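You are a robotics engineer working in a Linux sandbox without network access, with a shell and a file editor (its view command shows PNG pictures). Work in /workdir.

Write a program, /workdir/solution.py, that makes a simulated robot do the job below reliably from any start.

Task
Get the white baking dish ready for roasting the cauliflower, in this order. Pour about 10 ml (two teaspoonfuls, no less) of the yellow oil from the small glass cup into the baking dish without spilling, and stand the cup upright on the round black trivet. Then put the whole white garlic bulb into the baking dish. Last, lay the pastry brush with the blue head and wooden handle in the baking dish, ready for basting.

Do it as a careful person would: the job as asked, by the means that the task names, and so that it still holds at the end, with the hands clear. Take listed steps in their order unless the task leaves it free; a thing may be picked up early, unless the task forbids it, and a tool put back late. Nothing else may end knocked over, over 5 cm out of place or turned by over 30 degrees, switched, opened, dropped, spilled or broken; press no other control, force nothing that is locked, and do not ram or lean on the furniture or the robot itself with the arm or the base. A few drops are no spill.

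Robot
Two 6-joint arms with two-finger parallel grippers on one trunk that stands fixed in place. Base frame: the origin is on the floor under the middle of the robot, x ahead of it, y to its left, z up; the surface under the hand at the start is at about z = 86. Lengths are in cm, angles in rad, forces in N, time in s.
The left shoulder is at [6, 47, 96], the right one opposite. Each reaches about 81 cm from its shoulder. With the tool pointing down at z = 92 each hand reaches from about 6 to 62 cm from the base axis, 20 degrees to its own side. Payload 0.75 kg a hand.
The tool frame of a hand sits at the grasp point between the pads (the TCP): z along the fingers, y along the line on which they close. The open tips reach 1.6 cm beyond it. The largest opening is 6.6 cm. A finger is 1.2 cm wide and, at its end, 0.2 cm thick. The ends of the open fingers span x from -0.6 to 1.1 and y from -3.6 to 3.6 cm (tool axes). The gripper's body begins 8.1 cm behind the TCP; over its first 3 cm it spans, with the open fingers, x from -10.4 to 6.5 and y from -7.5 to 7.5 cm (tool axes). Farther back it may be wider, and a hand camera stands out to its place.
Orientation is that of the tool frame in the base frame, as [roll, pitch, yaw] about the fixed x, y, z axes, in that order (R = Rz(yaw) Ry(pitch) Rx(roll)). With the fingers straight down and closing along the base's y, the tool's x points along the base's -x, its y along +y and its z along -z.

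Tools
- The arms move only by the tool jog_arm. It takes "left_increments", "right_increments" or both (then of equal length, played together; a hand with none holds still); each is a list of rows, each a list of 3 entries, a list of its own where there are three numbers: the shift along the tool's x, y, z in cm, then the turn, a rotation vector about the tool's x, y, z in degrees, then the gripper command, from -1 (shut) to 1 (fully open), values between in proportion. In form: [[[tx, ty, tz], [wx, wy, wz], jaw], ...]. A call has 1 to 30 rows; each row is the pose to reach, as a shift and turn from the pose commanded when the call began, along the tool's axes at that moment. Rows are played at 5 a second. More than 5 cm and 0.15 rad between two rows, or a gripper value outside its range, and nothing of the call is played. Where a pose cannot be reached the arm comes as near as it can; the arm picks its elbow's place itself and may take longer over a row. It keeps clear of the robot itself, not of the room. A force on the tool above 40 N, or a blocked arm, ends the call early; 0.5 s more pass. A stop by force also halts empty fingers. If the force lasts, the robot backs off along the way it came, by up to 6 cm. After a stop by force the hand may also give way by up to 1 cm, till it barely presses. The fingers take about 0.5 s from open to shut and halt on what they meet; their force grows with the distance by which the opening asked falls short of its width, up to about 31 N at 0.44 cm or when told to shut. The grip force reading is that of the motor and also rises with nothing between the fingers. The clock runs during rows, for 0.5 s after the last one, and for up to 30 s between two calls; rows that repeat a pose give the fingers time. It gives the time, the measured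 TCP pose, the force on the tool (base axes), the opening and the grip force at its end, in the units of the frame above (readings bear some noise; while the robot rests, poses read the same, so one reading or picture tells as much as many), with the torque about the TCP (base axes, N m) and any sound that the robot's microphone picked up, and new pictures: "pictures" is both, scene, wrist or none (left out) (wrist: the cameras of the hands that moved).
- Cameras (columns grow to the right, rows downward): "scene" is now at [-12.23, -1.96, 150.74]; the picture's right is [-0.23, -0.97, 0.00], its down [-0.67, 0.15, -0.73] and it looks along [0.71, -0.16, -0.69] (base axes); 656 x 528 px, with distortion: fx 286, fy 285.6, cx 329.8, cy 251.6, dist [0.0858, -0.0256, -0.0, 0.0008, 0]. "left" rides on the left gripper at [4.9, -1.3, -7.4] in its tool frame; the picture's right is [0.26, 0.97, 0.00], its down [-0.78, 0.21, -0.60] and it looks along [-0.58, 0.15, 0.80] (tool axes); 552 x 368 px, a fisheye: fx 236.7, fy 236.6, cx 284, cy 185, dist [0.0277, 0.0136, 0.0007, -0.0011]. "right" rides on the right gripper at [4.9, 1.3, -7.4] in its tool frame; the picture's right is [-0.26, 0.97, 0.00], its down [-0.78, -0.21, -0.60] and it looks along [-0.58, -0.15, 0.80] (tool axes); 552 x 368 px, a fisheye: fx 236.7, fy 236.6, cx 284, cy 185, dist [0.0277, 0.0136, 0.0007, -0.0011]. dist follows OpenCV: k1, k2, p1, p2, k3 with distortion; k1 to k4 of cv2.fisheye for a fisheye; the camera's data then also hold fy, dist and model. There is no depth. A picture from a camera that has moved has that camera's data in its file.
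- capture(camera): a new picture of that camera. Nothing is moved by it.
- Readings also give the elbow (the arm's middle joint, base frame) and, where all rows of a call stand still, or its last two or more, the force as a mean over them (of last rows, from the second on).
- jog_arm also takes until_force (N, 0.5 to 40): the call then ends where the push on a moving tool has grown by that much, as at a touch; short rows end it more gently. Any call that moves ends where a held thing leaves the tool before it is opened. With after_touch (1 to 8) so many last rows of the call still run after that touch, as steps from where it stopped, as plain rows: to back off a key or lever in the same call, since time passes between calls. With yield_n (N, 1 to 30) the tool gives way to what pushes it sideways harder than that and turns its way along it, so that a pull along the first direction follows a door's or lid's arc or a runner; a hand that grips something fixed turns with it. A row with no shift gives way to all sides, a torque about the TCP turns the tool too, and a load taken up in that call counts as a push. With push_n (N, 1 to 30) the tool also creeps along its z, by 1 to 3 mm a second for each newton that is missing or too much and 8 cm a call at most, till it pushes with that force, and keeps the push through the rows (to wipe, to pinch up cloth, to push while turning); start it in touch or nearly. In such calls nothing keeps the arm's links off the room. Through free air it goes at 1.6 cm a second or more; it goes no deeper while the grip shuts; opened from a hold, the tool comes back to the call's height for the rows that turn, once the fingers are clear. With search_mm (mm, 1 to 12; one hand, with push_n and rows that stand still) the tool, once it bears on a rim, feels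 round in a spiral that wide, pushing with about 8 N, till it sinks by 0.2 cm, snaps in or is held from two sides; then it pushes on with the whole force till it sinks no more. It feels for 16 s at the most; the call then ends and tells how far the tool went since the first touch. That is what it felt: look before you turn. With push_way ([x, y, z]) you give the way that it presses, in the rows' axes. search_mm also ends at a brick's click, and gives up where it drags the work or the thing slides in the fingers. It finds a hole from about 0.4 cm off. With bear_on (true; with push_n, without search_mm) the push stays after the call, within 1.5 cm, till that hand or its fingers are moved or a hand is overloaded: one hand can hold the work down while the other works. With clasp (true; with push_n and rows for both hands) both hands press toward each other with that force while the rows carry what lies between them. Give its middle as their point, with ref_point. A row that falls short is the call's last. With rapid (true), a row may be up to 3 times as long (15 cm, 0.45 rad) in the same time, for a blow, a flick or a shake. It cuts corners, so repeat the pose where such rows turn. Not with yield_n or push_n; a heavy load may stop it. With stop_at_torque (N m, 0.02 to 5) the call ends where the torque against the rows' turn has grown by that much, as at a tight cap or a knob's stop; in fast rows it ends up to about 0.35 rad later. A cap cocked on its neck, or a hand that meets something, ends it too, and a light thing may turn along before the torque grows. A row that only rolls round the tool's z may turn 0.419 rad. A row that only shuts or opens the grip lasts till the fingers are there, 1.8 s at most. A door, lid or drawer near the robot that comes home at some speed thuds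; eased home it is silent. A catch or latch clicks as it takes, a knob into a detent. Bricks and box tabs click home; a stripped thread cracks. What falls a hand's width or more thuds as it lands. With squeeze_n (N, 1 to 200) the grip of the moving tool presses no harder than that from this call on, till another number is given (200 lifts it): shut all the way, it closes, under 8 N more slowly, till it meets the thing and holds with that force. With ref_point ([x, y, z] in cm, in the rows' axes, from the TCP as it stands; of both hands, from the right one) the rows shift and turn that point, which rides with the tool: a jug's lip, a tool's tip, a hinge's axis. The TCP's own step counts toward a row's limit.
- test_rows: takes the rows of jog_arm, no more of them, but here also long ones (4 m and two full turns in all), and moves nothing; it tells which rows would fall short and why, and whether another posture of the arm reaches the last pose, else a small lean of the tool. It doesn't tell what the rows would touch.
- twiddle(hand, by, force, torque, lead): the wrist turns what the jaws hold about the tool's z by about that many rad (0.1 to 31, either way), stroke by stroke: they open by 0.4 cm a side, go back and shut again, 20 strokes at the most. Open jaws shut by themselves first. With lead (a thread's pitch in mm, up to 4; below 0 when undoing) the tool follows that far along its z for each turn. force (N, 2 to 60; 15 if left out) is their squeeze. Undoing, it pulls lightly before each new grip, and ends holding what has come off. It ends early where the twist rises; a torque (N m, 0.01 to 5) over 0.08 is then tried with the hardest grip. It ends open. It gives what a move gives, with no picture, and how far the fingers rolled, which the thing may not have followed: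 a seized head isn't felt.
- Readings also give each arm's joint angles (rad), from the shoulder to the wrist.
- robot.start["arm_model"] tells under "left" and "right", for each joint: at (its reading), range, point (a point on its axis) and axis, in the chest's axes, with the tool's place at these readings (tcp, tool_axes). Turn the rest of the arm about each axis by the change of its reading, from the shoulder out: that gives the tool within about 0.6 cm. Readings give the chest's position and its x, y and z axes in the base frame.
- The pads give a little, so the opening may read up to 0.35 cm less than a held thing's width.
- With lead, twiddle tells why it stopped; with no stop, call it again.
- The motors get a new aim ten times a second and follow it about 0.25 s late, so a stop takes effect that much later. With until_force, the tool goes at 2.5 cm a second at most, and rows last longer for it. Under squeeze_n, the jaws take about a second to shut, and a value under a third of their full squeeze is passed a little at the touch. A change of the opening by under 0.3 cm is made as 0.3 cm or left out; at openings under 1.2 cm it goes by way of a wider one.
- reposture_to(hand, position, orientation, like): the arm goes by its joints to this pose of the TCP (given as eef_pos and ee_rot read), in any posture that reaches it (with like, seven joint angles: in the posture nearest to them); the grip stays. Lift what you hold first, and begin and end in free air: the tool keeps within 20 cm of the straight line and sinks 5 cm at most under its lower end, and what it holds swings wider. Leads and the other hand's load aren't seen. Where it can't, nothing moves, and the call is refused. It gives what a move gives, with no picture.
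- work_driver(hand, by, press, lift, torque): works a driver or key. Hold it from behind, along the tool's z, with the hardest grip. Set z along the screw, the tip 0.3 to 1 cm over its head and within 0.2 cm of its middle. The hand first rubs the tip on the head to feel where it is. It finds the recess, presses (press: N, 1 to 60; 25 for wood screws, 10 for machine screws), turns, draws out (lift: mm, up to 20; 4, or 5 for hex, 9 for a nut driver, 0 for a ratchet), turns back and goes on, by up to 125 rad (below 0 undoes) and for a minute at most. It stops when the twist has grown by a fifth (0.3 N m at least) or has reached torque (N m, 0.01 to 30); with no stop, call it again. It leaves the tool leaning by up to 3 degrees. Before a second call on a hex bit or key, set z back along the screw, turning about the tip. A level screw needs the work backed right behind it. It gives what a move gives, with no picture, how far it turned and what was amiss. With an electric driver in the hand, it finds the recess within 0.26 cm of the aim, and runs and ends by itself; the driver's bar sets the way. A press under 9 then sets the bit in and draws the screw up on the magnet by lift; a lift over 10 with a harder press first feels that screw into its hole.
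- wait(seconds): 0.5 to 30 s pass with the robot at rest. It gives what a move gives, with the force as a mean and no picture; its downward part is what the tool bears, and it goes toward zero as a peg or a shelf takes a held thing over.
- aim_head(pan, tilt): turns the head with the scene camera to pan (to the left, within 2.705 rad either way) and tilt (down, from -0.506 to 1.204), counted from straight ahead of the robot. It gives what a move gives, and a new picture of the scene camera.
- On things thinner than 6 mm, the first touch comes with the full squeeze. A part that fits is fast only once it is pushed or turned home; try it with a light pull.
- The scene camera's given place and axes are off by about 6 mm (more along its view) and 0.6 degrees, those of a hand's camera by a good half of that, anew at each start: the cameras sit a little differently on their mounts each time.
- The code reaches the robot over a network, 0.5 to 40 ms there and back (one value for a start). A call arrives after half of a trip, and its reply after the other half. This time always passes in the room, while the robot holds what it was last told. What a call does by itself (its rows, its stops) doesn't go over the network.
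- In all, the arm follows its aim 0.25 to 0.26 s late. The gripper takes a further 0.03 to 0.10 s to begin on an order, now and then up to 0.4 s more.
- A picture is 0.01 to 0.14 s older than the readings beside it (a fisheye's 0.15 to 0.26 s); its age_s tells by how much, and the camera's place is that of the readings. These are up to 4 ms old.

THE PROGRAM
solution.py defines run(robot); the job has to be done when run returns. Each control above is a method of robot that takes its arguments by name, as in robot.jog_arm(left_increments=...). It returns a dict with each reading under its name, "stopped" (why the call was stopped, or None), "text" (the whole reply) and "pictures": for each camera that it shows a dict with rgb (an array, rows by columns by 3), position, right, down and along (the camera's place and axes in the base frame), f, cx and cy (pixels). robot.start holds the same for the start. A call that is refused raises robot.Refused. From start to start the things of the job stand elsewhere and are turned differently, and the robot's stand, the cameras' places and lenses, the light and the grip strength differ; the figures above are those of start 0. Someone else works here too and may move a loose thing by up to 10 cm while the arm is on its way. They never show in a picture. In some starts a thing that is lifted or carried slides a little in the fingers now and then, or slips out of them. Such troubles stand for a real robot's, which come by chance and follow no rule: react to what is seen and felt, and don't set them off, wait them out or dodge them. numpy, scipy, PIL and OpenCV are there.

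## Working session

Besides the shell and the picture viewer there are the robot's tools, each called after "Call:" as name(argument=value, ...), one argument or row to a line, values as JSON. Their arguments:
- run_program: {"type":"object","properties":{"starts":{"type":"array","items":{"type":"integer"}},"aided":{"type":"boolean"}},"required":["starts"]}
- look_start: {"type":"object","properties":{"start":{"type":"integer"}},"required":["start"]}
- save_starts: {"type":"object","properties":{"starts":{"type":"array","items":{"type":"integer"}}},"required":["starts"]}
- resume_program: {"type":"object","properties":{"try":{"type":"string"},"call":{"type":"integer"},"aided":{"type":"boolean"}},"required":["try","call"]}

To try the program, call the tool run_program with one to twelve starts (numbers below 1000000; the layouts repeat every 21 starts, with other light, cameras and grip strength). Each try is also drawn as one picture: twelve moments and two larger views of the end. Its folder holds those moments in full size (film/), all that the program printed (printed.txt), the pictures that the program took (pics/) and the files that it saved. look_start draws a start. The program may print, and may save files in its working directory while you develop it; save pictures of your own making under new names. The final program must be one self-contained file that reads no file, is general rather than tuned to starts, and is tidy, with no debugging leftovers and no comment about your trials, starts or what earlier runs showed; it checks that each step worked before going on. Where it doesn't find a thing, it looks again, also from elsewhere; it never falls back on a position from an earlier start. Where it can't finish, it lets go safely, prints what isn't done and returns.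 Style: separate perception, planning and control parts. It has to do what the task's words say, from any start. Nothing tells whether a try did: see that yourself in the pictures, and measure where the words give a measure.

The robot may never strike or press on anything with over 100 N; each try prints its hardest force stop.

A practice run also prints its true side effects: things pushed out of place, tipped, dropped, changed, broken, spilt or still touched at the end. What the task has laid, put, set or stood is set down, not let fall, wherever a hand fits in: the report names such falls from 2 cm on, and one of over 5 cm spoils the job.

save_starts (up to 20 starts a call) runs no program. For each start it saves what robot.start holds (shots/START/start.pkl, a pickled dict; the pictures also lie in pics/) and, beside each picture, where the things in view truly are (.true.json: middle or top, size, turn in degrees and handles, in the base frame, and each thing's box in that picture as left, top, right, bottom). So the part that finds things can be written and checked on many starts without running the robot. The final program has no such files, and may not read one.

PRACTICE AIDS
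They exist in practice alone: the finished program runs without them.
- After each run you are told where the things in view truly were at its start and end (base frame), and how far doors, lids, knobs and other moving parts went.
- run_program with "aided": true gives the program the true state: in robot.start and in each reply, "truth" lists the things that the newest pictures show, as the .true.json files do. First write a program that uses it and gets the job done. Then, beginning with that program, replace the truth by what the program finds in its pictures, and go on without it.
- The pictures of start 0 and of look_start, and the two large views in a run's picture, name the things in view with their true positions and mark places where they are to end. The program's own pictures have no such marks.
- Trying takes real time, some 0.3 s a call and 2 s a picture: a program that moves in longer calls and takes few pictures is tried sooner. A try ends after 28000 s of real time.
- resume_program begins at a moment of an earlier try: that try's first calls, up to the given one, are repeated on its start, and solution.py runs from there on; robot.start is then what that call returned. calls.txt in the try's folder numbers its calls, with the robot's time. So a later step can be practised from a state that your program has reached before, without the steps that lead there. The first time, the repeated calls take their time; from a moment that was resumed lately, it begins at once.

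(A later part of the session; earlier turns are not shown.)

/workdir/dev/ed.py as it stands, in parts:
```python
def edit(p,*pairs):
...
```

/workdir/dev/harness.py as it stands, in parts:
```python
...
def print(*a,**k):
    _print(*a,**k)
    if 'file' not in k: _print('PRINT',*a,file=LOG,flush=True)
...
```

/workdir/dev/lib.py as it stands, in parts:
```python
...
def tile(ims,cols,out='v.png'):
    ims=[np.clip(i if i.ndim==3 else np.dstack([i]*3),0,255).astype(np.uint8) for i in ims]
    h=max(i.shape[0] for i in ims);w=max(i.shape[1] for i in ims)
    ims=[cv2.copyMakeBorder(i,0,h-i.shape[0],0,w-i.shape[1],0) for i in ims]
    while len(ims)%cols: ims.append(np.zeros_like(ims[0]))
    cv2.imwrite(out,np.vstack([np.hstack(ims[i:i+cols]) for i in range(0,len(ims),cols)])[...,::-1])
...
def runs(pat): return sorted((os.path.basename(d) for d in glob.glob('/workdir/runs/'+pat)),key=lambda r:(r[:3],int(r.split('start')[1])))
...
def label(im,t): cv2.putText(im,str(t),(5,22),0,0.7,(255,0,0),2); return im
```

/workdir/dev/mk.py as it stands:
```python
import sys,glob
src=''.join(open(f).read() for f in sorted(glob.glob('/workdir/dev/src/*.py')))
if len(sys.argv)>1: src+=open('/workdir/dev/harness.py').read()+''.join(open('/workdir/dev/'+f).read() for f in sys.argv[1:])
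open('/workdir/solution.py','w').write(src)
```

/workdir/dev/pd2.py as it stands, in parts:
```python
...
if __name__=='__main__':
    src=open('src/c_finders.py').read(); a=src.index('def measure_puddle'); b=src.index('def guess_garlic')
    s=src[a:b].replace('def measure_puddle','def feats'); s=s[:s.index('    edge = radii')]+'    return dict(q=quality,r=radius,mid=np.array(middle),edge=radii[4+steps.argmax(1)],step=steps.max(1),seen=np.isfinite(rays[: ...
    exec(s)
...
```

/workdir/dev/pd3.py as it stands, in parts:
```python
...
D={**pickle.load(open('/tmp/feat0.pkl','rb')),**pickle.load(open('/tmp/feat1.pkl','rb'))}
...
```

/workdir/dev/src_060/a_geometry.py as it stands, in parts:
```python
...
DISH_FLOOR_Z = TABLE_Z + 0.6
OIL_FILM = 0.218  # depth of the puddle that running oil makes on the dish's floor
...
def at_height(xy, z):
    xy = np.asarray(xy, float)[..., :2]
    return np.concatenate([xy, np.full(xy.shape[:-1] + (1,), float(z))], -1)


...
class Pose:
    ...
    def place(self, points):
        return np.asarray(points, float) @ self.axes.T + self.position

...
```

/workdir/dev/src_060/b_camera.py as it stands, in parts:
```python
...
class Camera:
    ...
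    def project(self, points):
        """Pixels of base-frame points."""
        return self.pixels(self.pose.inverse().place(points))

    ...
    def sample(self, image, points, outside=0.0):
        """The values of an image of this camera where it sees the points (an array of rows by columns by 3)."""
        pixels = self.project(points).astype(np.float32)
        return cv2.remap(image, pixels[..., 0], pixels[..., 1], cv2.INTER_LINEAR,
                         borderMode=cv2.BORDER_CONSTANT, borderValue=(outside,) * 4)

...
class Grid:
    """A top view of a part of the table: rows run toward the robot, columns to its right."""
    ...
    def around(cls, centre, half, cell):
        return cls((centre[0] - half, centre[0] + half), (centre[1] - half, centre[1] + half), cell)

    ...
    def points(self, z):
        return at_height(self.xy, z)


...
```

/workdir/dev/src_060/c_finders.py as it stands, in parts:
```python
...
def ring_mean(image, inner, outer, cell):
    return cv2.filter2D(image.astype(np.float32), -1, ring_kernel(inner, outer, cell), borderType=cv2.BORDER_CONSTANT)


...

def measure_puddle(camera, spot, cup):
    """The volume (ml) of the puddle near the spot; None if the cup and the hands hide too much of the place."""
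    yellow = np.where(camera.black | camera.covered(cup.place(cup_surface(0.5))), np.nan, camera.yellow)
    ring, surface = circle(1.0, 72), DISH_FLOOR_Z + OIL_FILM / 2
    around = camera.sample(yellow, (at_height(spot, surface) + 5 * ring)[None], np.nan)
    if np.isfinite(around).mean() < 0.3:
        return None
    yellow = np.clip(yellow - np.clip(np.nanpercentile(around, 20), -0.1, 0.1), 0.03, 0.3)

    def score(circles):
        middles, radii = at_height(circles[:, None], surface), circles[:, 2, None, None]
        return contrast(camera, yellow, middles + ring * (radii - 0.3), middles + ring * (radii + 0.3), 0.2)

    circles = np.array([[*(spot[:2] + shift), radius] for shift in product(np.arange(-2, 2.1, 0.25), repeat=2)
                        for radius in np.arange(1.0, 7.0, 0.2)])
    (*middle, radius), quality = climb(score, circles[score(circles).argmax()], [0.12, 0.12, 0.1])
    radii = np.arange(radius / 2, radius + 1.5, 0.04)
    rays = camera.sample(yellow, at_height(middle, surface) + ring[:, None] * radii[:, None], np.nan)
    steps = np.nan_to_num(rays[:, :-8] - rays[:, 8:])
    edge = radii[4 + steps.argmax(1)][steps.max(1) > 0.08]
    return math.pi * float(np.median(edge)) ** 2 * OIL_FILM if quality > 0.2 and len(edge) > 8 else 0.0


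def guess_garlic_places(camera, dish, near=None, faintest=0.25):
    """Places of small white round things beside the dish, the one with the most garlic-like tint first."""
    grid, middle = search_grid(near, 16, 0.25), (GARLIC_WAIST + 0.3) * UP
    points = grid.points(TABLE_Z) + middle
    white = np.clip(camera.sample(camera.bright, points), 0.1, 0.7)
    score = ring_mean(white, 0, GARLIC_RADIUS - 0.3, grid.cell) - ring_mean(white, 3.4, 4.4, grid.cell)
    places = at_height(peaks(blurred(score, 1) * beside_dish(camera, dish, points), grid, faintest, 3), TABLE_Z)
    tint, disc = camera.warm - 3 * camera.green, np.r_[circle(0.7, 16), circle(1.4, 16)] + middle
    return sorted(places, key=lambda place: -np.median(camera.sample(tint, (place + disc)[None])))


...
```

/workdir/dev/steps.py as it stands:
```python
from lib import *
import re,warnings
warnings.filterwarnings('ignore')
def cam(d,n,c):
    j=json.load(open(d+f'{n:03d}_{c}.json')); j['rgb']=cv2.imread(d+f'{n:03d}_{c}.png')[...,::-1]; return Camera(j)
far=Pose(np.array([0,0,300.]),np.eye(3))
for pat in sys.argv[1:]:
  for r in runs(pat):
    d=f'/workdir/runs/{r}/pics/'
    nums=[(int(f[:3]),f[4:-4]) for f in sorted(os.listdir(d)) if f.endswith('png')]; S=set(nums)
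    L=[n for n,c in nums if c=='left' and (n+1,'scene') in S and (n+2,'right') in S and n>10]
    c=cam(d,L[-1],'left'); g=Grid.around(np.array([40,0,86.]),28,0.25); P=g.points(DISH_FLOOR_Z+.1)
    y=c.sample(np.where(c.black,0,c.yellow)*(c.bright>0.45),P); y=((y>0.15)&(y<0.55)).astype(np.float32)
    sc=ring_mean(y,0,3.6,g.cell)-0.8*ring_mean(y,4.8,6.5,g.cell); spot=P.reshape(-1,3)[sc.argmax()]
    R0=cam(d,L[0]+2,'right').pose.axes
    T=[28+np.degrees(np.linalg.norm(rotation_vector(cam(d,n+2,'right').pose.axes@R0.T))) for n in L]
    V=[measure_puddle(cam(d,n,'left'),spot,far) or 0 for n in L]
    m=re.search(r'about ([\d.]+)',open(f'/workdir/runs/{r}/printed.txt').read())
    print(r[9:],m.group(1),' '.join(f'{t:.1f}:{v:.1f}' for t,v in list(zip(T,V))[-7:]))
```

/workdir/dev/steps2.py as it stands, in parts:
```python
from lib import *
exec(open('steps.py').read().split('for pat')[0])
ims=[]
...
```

```bash
cd /workdir/dev; cat x_spill.py | cut -c1-220; echo -----; cat x_flow2.py | cut -c1-220; echo ----; cat marg.py | head -20 | cut -c1-200; for r in ../runs/02[1-5]_*; do echo $r; head -c 400 $r/printed.txt; done
```

```text
def empty_on_table(job):
    arm=job.right; held=job.look_at_held_cup(); K=arm.kinematics
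    opts=[]
    for x,y,off,tw in product((44,50),(-32,-38),range(-30,61,15),(0,20,40)):
        d=lying_at([x,y],0); opts.append((abs(off-15)/90+tw/120,Pour(d,(0,0),bearing(d.position-K.shoulder)+off,tw)))
    Z=TABLE_Z+7.5
    p=cheapest(opts,lambda p:strain(K,[arm.pose]+[p.tool(held,t,Z) for t in (0,25,50,75,100)],arm.joints),'table')
    arm.move(p.tool(held,0,Z),pace=2.0)
    for t in (25,50,75,100): arm.move(p.tool(held,t,Z),turn_pace=2.0)
    job.link.call('wait',seconds=10); job.link.look('right')
    for t in (75,50,25,0): arm.move(p.tool(held,t,Z),turn_pace=4.0)
    job.link.look('right'); job.scene()
def experiment(robot):
    job=Job(robot)
    job.persist(job.calibrate)
    job.persist(job.pour_oil if POUR_FIRST else job.take_cup)
    empty_on_table(job)
-----

class Finished(Exception): pass
def tip_cup(self,pour):
    arm, held = self.right, self.look_at_held_cup()
    arm.move(pour.tool(held, FIRST_TILT - 8, DISH_RIM_Z + 0.8), turn_pace=4.0)
    arm.move(pour.tool(held, FIRST_TILT), pace=1.0)
    arm.move(pour.tool(held, 40), turn_pace=2.0)
    tilt=40; out=[]; v=0
    def meas():
        cup=arm.pose@held; v=measure_puddle(self.link.look('left'),pour.spot,cup) or 0
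        out.append(f"{self.link.readings['time_s']:.1f} {math.degrees(math.acos(cup.axes[2,2])):.1f} {v:.1f}"); return v
    while tilt<62:
        tilt+=1.5 if v<0.5 else 0.6
        arm.move(pour.tool(held,tilt),turn_pace=2.0,hold=2 if v<0.5 else 22); v=max(v,meas())
    out.append('HOLD')
    for k in range(1):
        self.link.call('wait',seconds=1.0); meas()
    say('FLOW',' | '.join(out))
    arm.move(pour.tool(held, FIRST_TILT), turn_pace=4.0)
    raise Finished
Job.tip_cup=tip_cup
def experiment(robot):
    try: _run(robot)
    except Finished: pass
----
"""margins of the finders on stored runs, from their own arguments"""
from lib import *
import lib
from collections import defaultdict
Q=[];P=[];R=defaultdict(list)
_c,_p,_s=climb,peaks,scatter
def climb(*a,**k): r=_c(*a,**k); Q.append(r[1]); return r
def scatter(*a,**k): r=_s(*a,**k); Q.append(r[1]); return r
def peaks(score,*a): P.append(score.max()); return _p(score,*a)
lib.climb,lib.peaks,lib.scatter=climb,peaks,scatter
for pat in sys.argv[1:]:
  for r in runs(pat):
    S={v[4]:v for v in survey(r)}; key=r[:3]+'_'+r[9:]; first=True
    for name,n,_,_,args,res in finds(r):
        if name in('measure_puddle','find_brush_in_dish','dish_has_moved'): continue
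        args=[Pose(*a) if isinstance(a,tuple) else a for a in args]; c=S[n][2]; Q.clear(); P.clear()
        f=getattr(lib,name)(c,*args); k=name+('_w' if c.fisheye else '_s')+(str(len(args)) if name in('find_cup','find_brush') else '')
        R[k].append((f is not None,max(Q,default=0) if Q else P[0] if P else 0,key,n))
        if name=='find_cup' and len(args)==1: R['cup ring'].append((f is not None,P[0],key,n))
        if name=='find_dish':
../runs/021_start15
../runs/022_start15
../runs/023_start15
../runs/024_start15
../runs/025_start15
```

```bash
cd /workdir/dev; cat > pd4.py <<'E'
from pd3 import *
V=np.array([x[4] for x in rows]);Q=np.array([x[5] for x in rows]);A=np.array([x[6] for x in rows])
def side(f):
    if f is None: return 1
    a=np.arange(72)[f['step']>0.08]*2*np.pi/72
    return np.hypot(np.cos(a).mean(),np.sin(a).mean()) if len(a) else 1
S=np.array([[side(D[x[0]][x[1]][2][n]) for n in ('left','scene','right')] for x in rows])
big=np.nanmax(V,1)>7
for name,M in (('raw',S),('consistent',A[:,:,2])):
  print(name,'left',np.percentile(M[big,0],[50,75,95,99,100]))
  good=big&(Q[:,0]>0.55)
  for j in (1,2):
    for lo,hi in ((0,.3),(.3,.4),(.4,.5),(.5,.6),(.6,.7),(.7,.8),(.8,1.1)):
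        m=good&(M[:,j]>=lo)&(M[:,j]<hi)&(V[:,j]>4)
        if m.sum(): print(' ',j,'side',lo,hi,m.sum(),np.percentile(V[m,j]/V[m,0],[0,5,25,50,75,95,100]))
for j in (1,2):
    for lo,hi in ((.2,.25),(.25,.3),(.3,.35),(.35,.4),(.4,.45),(.45,.5),(.5,1)):
        m=good&(Q[:,j]>=lo)&(Q[:,j]<hi)&(V[:,j]>4)
        if m.sum(): print(' ',j,'q',lo,hi,m.sum(),np.percentile(V[m,j]/V[m,0],[0,5,25,50,75,95,100]))
print('left vs best other')
for lo,hi in ((.2,.45),(.45,.5),(.5,.55),(.55,.6),(.6,.65),(.65,1)):
    o=np.where((Q[:,1:]>0.42)&(V[:,1:]>4),V[:,1:],np.nan)
    m=big&(Q[:,0]>=lo)&(Q[:,0]<hi)&np.isfinite(o).any(1)
    print(lo,hi,m.sum(),np.percentile(V[m,0]/np.nanmean(o[m],1),[0,5,25,50,75,95,100]))
E
python pd4.py
```

```text
raw left [0.34 0.43 0.52 0.62 0.71]
  1 side 0 0.3 1 [1.07 1.07 1.07 1.07 1.07 1.07 1.07]
  1 side 0.3 0.4 4 [1.01 1.01 1.02 1.03 1.05 1.05 1.05]
  1 side 0.4 0.5 21 [0.94 0.97 0.99 1.02 1.04 1.06 1.07]
  1 side 0.5 0.6 23 [0.9  0.93 0.99 1.03 1.05 1.08 1.11]
  1 side 0.6 0.7 58 [0.62 0.72 0.92 1.01 1.08 1.13 1.18]
  1 side 0.7 0.8 37 [0.48 0.79 0.96 1.04 1.11 1.16 1.28]
  1 side 0.8 1.1 33 [0.79 0.83 0.96 1.08 1.12 1.24 1.37]
  2 side 0.3 0.4 5 [1.03 1.03 1.04 1.05 1.1  1.13 1.13]
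  2 side 0.4 0.5 90 [0.43 0.7  0.98 1.04 1.09 1.15 1.23]
  2 side 0.5 0.6 67 [0.35 0.51 0.92 1.   1.06 1.14 1.28]
  2 side 0.6 0.7 13 [0.51 0.56 0.97 1.   1.04 1.08 1.1 ]
consistent left [0.36 0.45 0.59 0.64 0.74]
  1 side 0 0.3 1 [1.07 1.07 1.07 1.07 1.07 1.07 1.07]
  1 side 0.3 0.4 4 [1.01 1.01 1.02 1.03 1.05 1.05 1.05]
  1 side 0.4 0.5 21 [0.94 0.97 0.99 1.02 1.04 1.06 1.07]
  1 side 0.5 0.6 21 [0.9  0.93 0.99 1.03 1.05 1.07 1.11]
  1 side 0.6 0.7 44 [0.73 0.9  0.97 1.03 1.08 1.12 1.18]
  1 side 0.7 0.8 49 [0.62 0.72 0.9  1.03 1.11 1.15 1.28]
  1 side 0.8 1.1 37 [0.48 0.79 0.94 1.04 1.12 1.23 1.37]
  2 side 0 0.3 1 [1.1 1.1 1.1 1.1 1.1 1.1 1.1]
  2 side 0.3 0.4 3 [1.03 1.03 1.04 1.04 1.09 1.12 1.13]
  2 side 0.4 0.5 57 [0.91 0.96 1.02 1.05 1.1  1.15 1.18]
  2 side 0.5 0.6 75 [0.43 0.83 0.97 1.02 1.08 1.15 1.28]
  2 side 0.6 0.7 32 [0.35 0.51 0.73 0.87 0.99 1.06 1.1 ]
  2 side 0.7 0.8 6 [0.48 0.48 0.49 0.55 0.65 0.93 1.02]
  2 side 0.8 1.1 1 [0.75 0.75 0.75 0.75 0.75 0.75 0.75]
  1 q 0.2 0.25 15 [0.94 0.95 0.98 1.1  1.11 1.26 1.37]
  1 q 0.25 0.3 50 [0.48 0.71 0.88 1.   1.12 1.23 1.28]
  1 q 0.3 0.35 44 [0.72 0.8  0.95 1.02 1.05 1.13 1.18]
  1 q 0.35 0.4 29 [0.9  0.94 0.99 1.06 1.11 1.15 1.16]
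  1 q 0.4 0.45 15 [0.9  0.92 1.01 1.03 1.04 1.06 1.06]
  1 q 0.45 0.5 20 [0.94 0.97 1.   1.02 1.04 1.07 1.07]
  1 q 0.5 1 4 [1.02 1.03 1.04 1.05 1.06 1.07 1.07]
  2 q 0.3 0.35 5 [0.43 0.44 0.48 0.59 0.75 1.03 1.1 ]
  2 q 0.35 0.4 12 [0.35 0.4  0.47 0.66 0.9  1.11 1.18]
  2 q 0.4 0.45 29 [0.56 0.6  0.73 0.98 1.04 1.12 1.15]
  2 q 0.45 0.5 43 [0.75 0.87 0.97 1.02 1.1  1.14 1.28]
  2 q 0.5 1 86 [0.89 0.94 1.   1.04 1.08 1.14 1.22]
left vs best other
0.2 0.45 16 [0.15 0.26 0.6  0.95 0.98 1.04 1.09]
0.45 0.5 36 [0.39 0.71 0.9  0.96 1.   1.05 1.06]
0.5 0.55 76 [0.64 0.86 0.94 0.97 1.01 1.05 1.08]
0.55 0.6 57 [0.78 0.85 0.9  0.94 0.99 1.04 1.1 ]
0.6 0.65 75 [0.81 0.9  0.95 0.97 1.02 1.14 1.77]
0.65 1 36 [0.92 0.94 0.96 1.   1.04 1.22 1.37]
```

```bash
cd /workdir/dev; cat > after.py <<'E'
from lib import *
exec(open('steps.py').read().split('for pat')[0])
src=open('src/c_finders.py').read(); a=src.index('def measure_puddle'); b=src.index('def guess_garlic')
s=src[a:b].replace('def measure_puddle','def feats'); s=s[:s.index('    radii = np.arange(radius')]+'''    radii = np.arange(radius / 2, radius + 1.5, 0.04)
    rays = camera.sample(yellow, at_height(middle, surface) + ring[:, None] * radii[:, None], np.nan)
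    steps = np.nan_to_num(rays[:, :-8] - rays[:, 8:])
    e = radii[4 + steps.argmax(1)][steps.max(1) > 0.05]
    return (math.pi*np.median(e)**2*OIL_FILM,quality,np.std(e)) if len(e) else (0,0,0)
'''
exec(s)
out=[]
for pat in sys.argv[1:]:
  for r in runs(pat):
    d=f'/workdir/runs/{r}/pics/'
    nums=[(int(f[:3]),f[4:-4]) for f in sorted(os.listdir(d)) if f.endswith('png')]; S=set(nums)
    L=[n for n,c in nums if c=='left' and (n+1,'scene') in S and (n+2,'right') in S and n>10]
    sc=[n for n,c in nums if c=='scene' and n>L[-1]+2][1:4]
    res=[]
    for n in sc:
        c=cam(d,n,'scene'); g=Grid.around(np.array([40,0,86.]),28,0.25); P=g.points(DISH_FLOOR_Z+.1)
        y=c.sample(c.yellow,P); w=c.sample(c.bright,P)
        score=(ring_mean(y,0,3.2,g.cell)-ring_mean(y,4.6,5.6,g.cell))*(ring_mean(w,0,5.6,g.cell)>0.6)
        spot=P.reshape(-1,3)[score.argmax()]
        res.append(feats(c,spot,far))
    v,q,sd=np.median(res,0)
    m=float(re.search(r'about ([\d.]+) ml',open(f'/workdir/runs/{r}/printed.txt').read()).group(1))
    out.append(f'{r[9:]} said {m:.1f} head {v:.1f} q{q:.2f} sd{sd:.2f}')
for i in range(0,len(out),3): print(' | '.join(out[i:i+3]))
E
python after.py '060_*' '066_*' '053_*' '054_*' '067_*'
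```

```text
630001 said 13.1 head 12.5 q0.66 sd0.10 | 630002 said 10.9 head 13.5 q0.67 sd0.07 | 630003 said 11.5 head 15.3 q0.65 sd0.10
630004 said 11.1 head 11.6 q0.60 sd0.12 | 630005 said 11.0 head 10.0 q0.56 sd0.15 | 630006 said 11.0 head 8.7 q0.60 sd0.15
630007 said 12.0 head 10.6 q0.57 sd0.16 | 630008 said 11.5 head 11.8 q0.65 sd0.11 | 630009 said 11.8 head 12.0 q0.59 sd0.11
630010 said 12.0 head 10.8 q0.65 sd0.09 | 630011 said 12.4 head 12.0 q0.60 sd0.09 | 630012 said 11.7 head 9.3 q0.53 sd0.10
630013 said 12.1 head 9.7 q0.50 sd0.09 | 630014 said 11.4 head 12.2 q0.67 sd0.10 | 630015 said 13.1 head 7.8 q0.55 sd0.14
630016 said 11.0 head 10.3 q0.54 sd0.13 | 630017 said 12.5 head 13.3 q0.54 sd0.13 | 630018 said 11.3 head 11.6 q0.64 sd0.11
630019 said 11.1 head 11.5 q0.61 sd0.13 | 630020 said 11.8 head 10.2 q0.57 sd0.11 | 630021 said 12.3 head 10.9 q0.66 sd0.08
630022 said 11.0 head 10.9 q0.58 sd0.09 | 630023 said 11.3 head 5.6 q0.64 sd0.18 | 630024 said 11.7 head 12.9 q0.61 sd0.11
520002 said 11.3 head 11.8 q0.60 sd0.12 | 520003 said 12.3 head 12.6 q0.60 sd0.10 | 520004 said 11.9 head 14.2 q0.68 sd0.08
520005 said 11.4 head 10.8 q0.54 sd0.17 | 520006 said 12.4 head 11.2 q0.63 sd0.13 | 520007 said 11.0 head 10.6 q0.65 sd0.13
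520008 said 11.6 head 11.0 q0.56 sd0.20 | 520009 said 12.5 head 11.0 q0.58 sd0.10 | 520010 said 11.4 head 9.5 q0.59 sd0.15
520011 said 12.0 head 11.9 q0.66 sd0.11 | 520012 said 11.2 head 11.6 q0.58 sd0.11 | 520013 said 11.4 head 8.4 q0.56 sd0.19
520014 said 11.4 head 9.6 q0.46 sd0.13 | 520015 said 12.1 head 14.0 q0.71 sd0.10 | 520016 said 11.0 head 10.8 q0.58 sd0.12
520017 said 12.4 head 11.8 q0.52 sd0.14 | 520018 said 11.4 head 11.2 q0.68 sd0.11 | 520019 said 11.0 head 8.6 q0.53 sd0.31
520020 said 11.3 head 9.2 q0.59 sd0.15 | 520021 said 11.1 head 11.6 q0.60 sd0.11 | 520022 said 11.0 head 10.3 q0.62 sd0.18
520023 said 11.9 head 13.1 q0.70 sd0.13 | 520024 said 12.8 head 12.6 q0.58 sd0.12 | 520025 said 12.0 head 11.8 q0.58 sd0.10
630001 said 12.6 head 12.6 q0.63 sd0.10 | 630009 said 11.5 head 11.4 q0.60 sd0.09 | 630015 said 11.2 head 9.9 q0.58 sd0.10
```

```bash
cd /workdir/dev; cat > after2.py <<'E'
from lib import *
exec(open('steps.py').read().split('for pat')[0])
ims=[]
def rect(c,spot,t):
    G=Grid.around(spot,7,0.0625).points(DISH_FLOOR_Z+.1); px=c.project(G).astype(np.float32)
    im=np.clip(cv2.remap(c.rgb,px[...,0],px[...,1],cv2.INTER_CUBIC),0,255).astype(np.uint8).copy()
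    cv2.line(im,(10,215),(10+int(8.2/.0625),215),(255,0,0),2); return label(im,t)
def blob(c,near,R):
    g=Grid.around(near,R,0.25); P=g.points(DISH_FLOOR_Z+.1)
    y=c.sample(np.where(c.black,0,c.yellow),P); w=c.sample(c.bright,P); y=np.clip(y,0,0.3)
    return P.reshape(-1,3)[((ring_mean(y,0,3.2,g.cell)-ring_mean(y,4.6,5.6,g.cell))*(ring_mean(w,0,5.6,g.cell)>0.55)).argmax()]
for r in sys.argv[1:]:
    d=f'/workdir/runs/{r}/pics/'
    nums=[(int(f[:3]),f[4:-4]) for f in sorted(os.listdir(d)) if f.endswith('png')]; S=set(nums)
    L=[n for n,c in nums if c=='left' and (n+1,'scene') in S and (n+2,'right') in S and n>10]
    sc=[n for n,c in nums if c=='scene' and n>L[-1]+2]
    spot=blob(cam(d,sc[1],'scene'),np.array([40,0,86.]),28)
    for n,c in ((L[-2],'left'),(L[-1],'left'),(L[-2]+2,'right'),(L[-1]+2,'right'),(L[-1]+1,'scene'),(sc[0],'scene'),(sc[1],'scene')):
        ims.append(rect(cam(d,n,c),spot,f'{r[-2:]} {n} {c}'))
tile(ims,7)
E
python after2.py 066_start630023 066_start630015 060_start630006 060_start630003 060_start630002 054_start520015
```

```text
(no output)
```

View /workdir/dev/v.png

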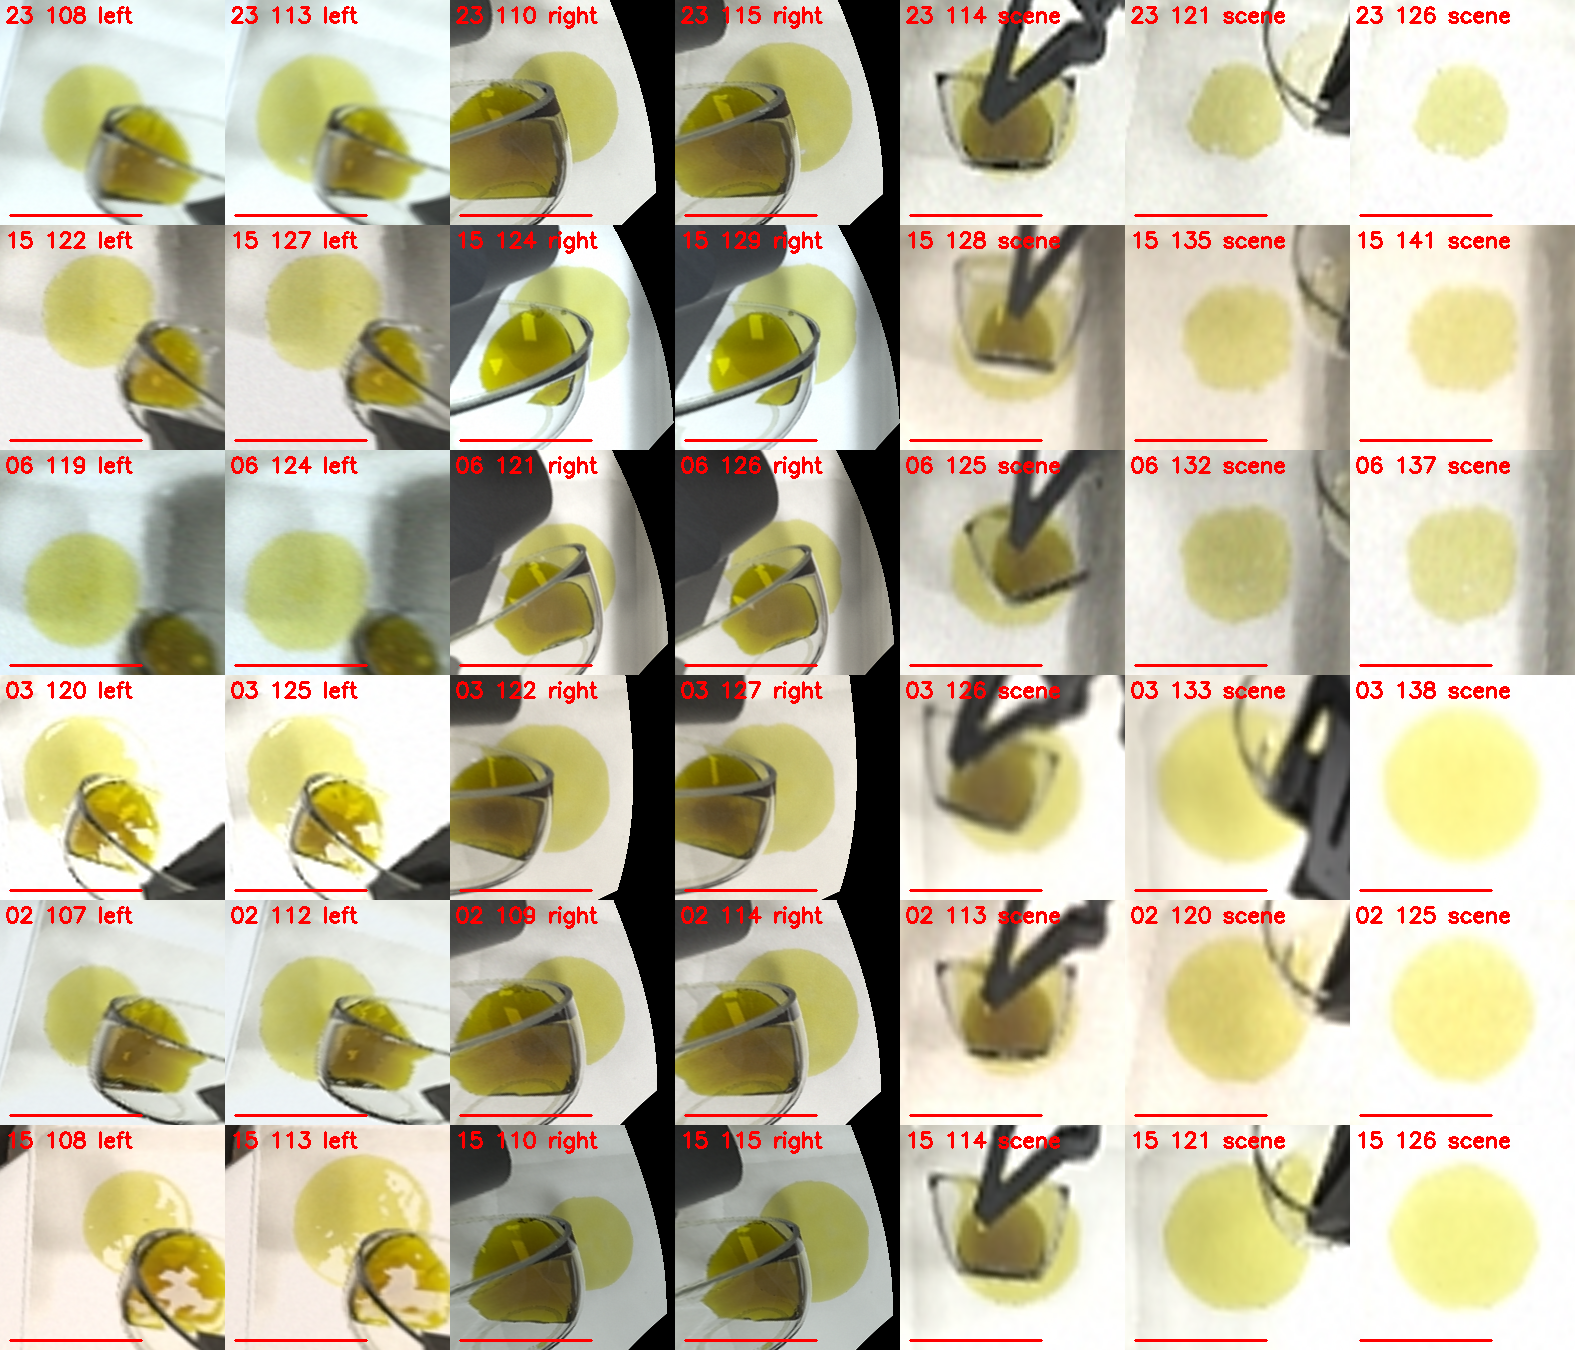

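```bash
cd /workdir/dev; python - <<'E'
from ed import edit
edit('c_finders.py',('''    """The volume (ml) of the puddle near the spot; None if the cup and the hands hide too much of the place."""
''','''    """The volume (ml) of the puddle near the spot; None if the cup and the hands hide too much of the place.

    An edge that is seen on one side only leaves the size in doubt, so the volume is then put lower.
    """
'''),('''    edge = radii[4 + steps.argmax(1)][steps.max(1) > 0.08]
    return math.pi * float(np.median(edge)) ** 2 * OIL_FILM if quality > 0.2 and len(edge) > 8 else 0.0
''','''    seen = steps.max(1) > 0.08
    if quality <= 0.2 or seen.sum() <= 8:
        return 0.0
    radius, one_sided = np.median(radii[4 + steps[seen].argmax(1)]), np.linalg.norm(ring[seen].mean(0))
    return float(math.pi * radius ** 2 * OIL_FILM * np.interp(one_sided, [0.55, 0.9], [1.0, 0.75]))
'''))
E
grep -n "^def strain" -A14 src/d_planning.py; grep -n "^def cheapest" -A14 src/d_planning.py; tail -22 harness.py; cat x_f0.py x_f1.py; grep -n "^def circle" -A4 src/*.py; grep -n "^def plan_pinch" -A16 src/d_planning.py
```

```text
51:def strain(kinematics, poses, joints=None):
52-    """A cost for going straight through the poses; infinite if the arm cannot."""
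53-    joints, worst = kinematics.posture(poses[0]) if joints is None else joints, 0.0
54-    for first, second in zip(poses, poses[1:]):
55-        distance, angle = first.gap(second)
56-        count = math.ceil(max(distance / 6, angle / 0.25, 1))
57-        for k in range(count):
58-            last = joints
59-            joints = None if last is None else kinematics.inverse(first.toward(second, (k + 1) / count), last)
60-            if joints is None or np.abs(joints - last).max() > 0.9:
61-                return math.inf
62-            elbow, wrist = joints[2], abs(joints[4])
63-            shortfalls = STRETCHED - elbow, elbow - 2.4, 0.4 - wrist, (abs(joints[5]) - 2.6) / 2
64-            worst = max(worst, 10 * np.maximum(shortfalls, 0).sum())
65-    return worst
78:def cheapest(options, cost, what):
79-    best = least_cost(options, cost)[1]
80-    if best is None:
81-        raise Setback(f"{what} is out of reach")
82-    return best
83-
84-
85-def downward(yaw, lean=0.0, roll=0.0):
86-    """Tool axes with the fingers down, leaning toward the yaw and rolled about that direction."""
87-    return turn("z", yaw) @ turn("x", roll) @ turn("y", -lean) @ FINGERS_DOWN
88-
89-
90-def raised(tool, height):
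91-    return tool.shifted(height * UP)
92-
        say('   ',name,'w' if cams[0].fisheye else 's',show(r),f'q{max(QUAL,default=0):.2f} {time.time()-t0:.1f}s','| true',t and (t['centre'],t.get('yaw'),t.get('tilt')),'cup '+show(a[2]) if name=='measure_puddle' else '')
        pickle.dump((name,REC.n,[c.pose.position for c in cams],[c.pose.axes for c in cams],[(x.position,x.axes) if isinstance(x,Pose) else x for x in a[1:]],(r.position,r.axes) if isinstance(r,Pose) else r),FINDS); FINDS.flush()
        return r
    globals()[name]=g
for _n,_t in dict(find_dish='baking dish',find_trivet='trivet',find_cup='glass oil cup',find_held_cup='glass oil cup',measure_puddle='glass oil cup',find_garlic='garlic bulb',find_brush='pastry brush',find_garlic_in_dish='garlic bulb',find_brush_in_dish='pastry brush',dish_misfit='baking dish').items(): logged(_n,_t)
_take=Arm.take
def take(s,*a):
    try: _take(s,*a)
    finally: say('    take',s.opening,s.link.readings[s.hand+'_grip_force'])
Arm.take=take
_fit=Calibration.fit
def fit(s,v):
    t=time.time(); r=_fit(s,v); say('cal',r,round(time.time()-t),np.degrees(s.values[:6]),np.degrees(s.values[12:18])); np.save('cal.npy',s.values); return r
Calibration.fit=fit
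_print=print
def print(*a,**k):
    _print(*a,**k)
    if 'file' not in k: _print('PRINT',*a,file=LOG,flush=True)
_run=run
def run(robot):
    global REC
    REC=Recorder(robot); (globals().get('experiment') or _run)(REC)
POUR_FIRST=False
POUR_FIRST=True
src/a_geometry.py:94:def circle(radius, count):
src/a_geometry.py-95-    angles = np.linspace(0, 2 * np.pi, count, endpoint=False)
src/a_geometry.py-96-    return radius * np.stack([np.cos(angles), np.sin(angles), 0 * angles], -1)
src/a_geometry.py-97-
src/a_geometry.py-98-
157:def plan_pinch(kinematics, rim):
158-    """The tool's pose for pinching the cup's wall, and the cup's pose (y toward that wall) once it is pinched."""
159-    options = []
160-    for lean, (offset, short) in product(range(20, 60, 2), ((PINCH_BEARING, 0.0), (20, 0.6), (16, 1.2))):
161-        cup = lying_at(rim, bearing(rim - kinematics.shoulder) + offset, rim[2])
162-        tool = pinch_pose(cup, lean, short)
163-        drawn_in = cup.shifted(tool.position - pinch_pose(cup, lean, 0.0).position)
164-        options.append((((lean - 20) / 20) ** 2 + 0.6 * short ** 2, (tool, drawn_in)))
165-
166-    def cost(option):
167-        tool = option[0]
168-        stooping = max(0.0, TABLE_Z + 3.6 - tool.place(HAND_OUTLINE[HAND_OUTLINE[:, 2] < -8])[:, 2].min())
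169-        return strain(kinematics, [before_pinch(tool), tool]) + 0.8 * stooping
170-
171-    return cheapest(options, cost, "the cup")
172-
173-
```

```bash
cd /workdir/dev; python mk.py x_f1.py x_spill.py
```

```text
(no output)
```

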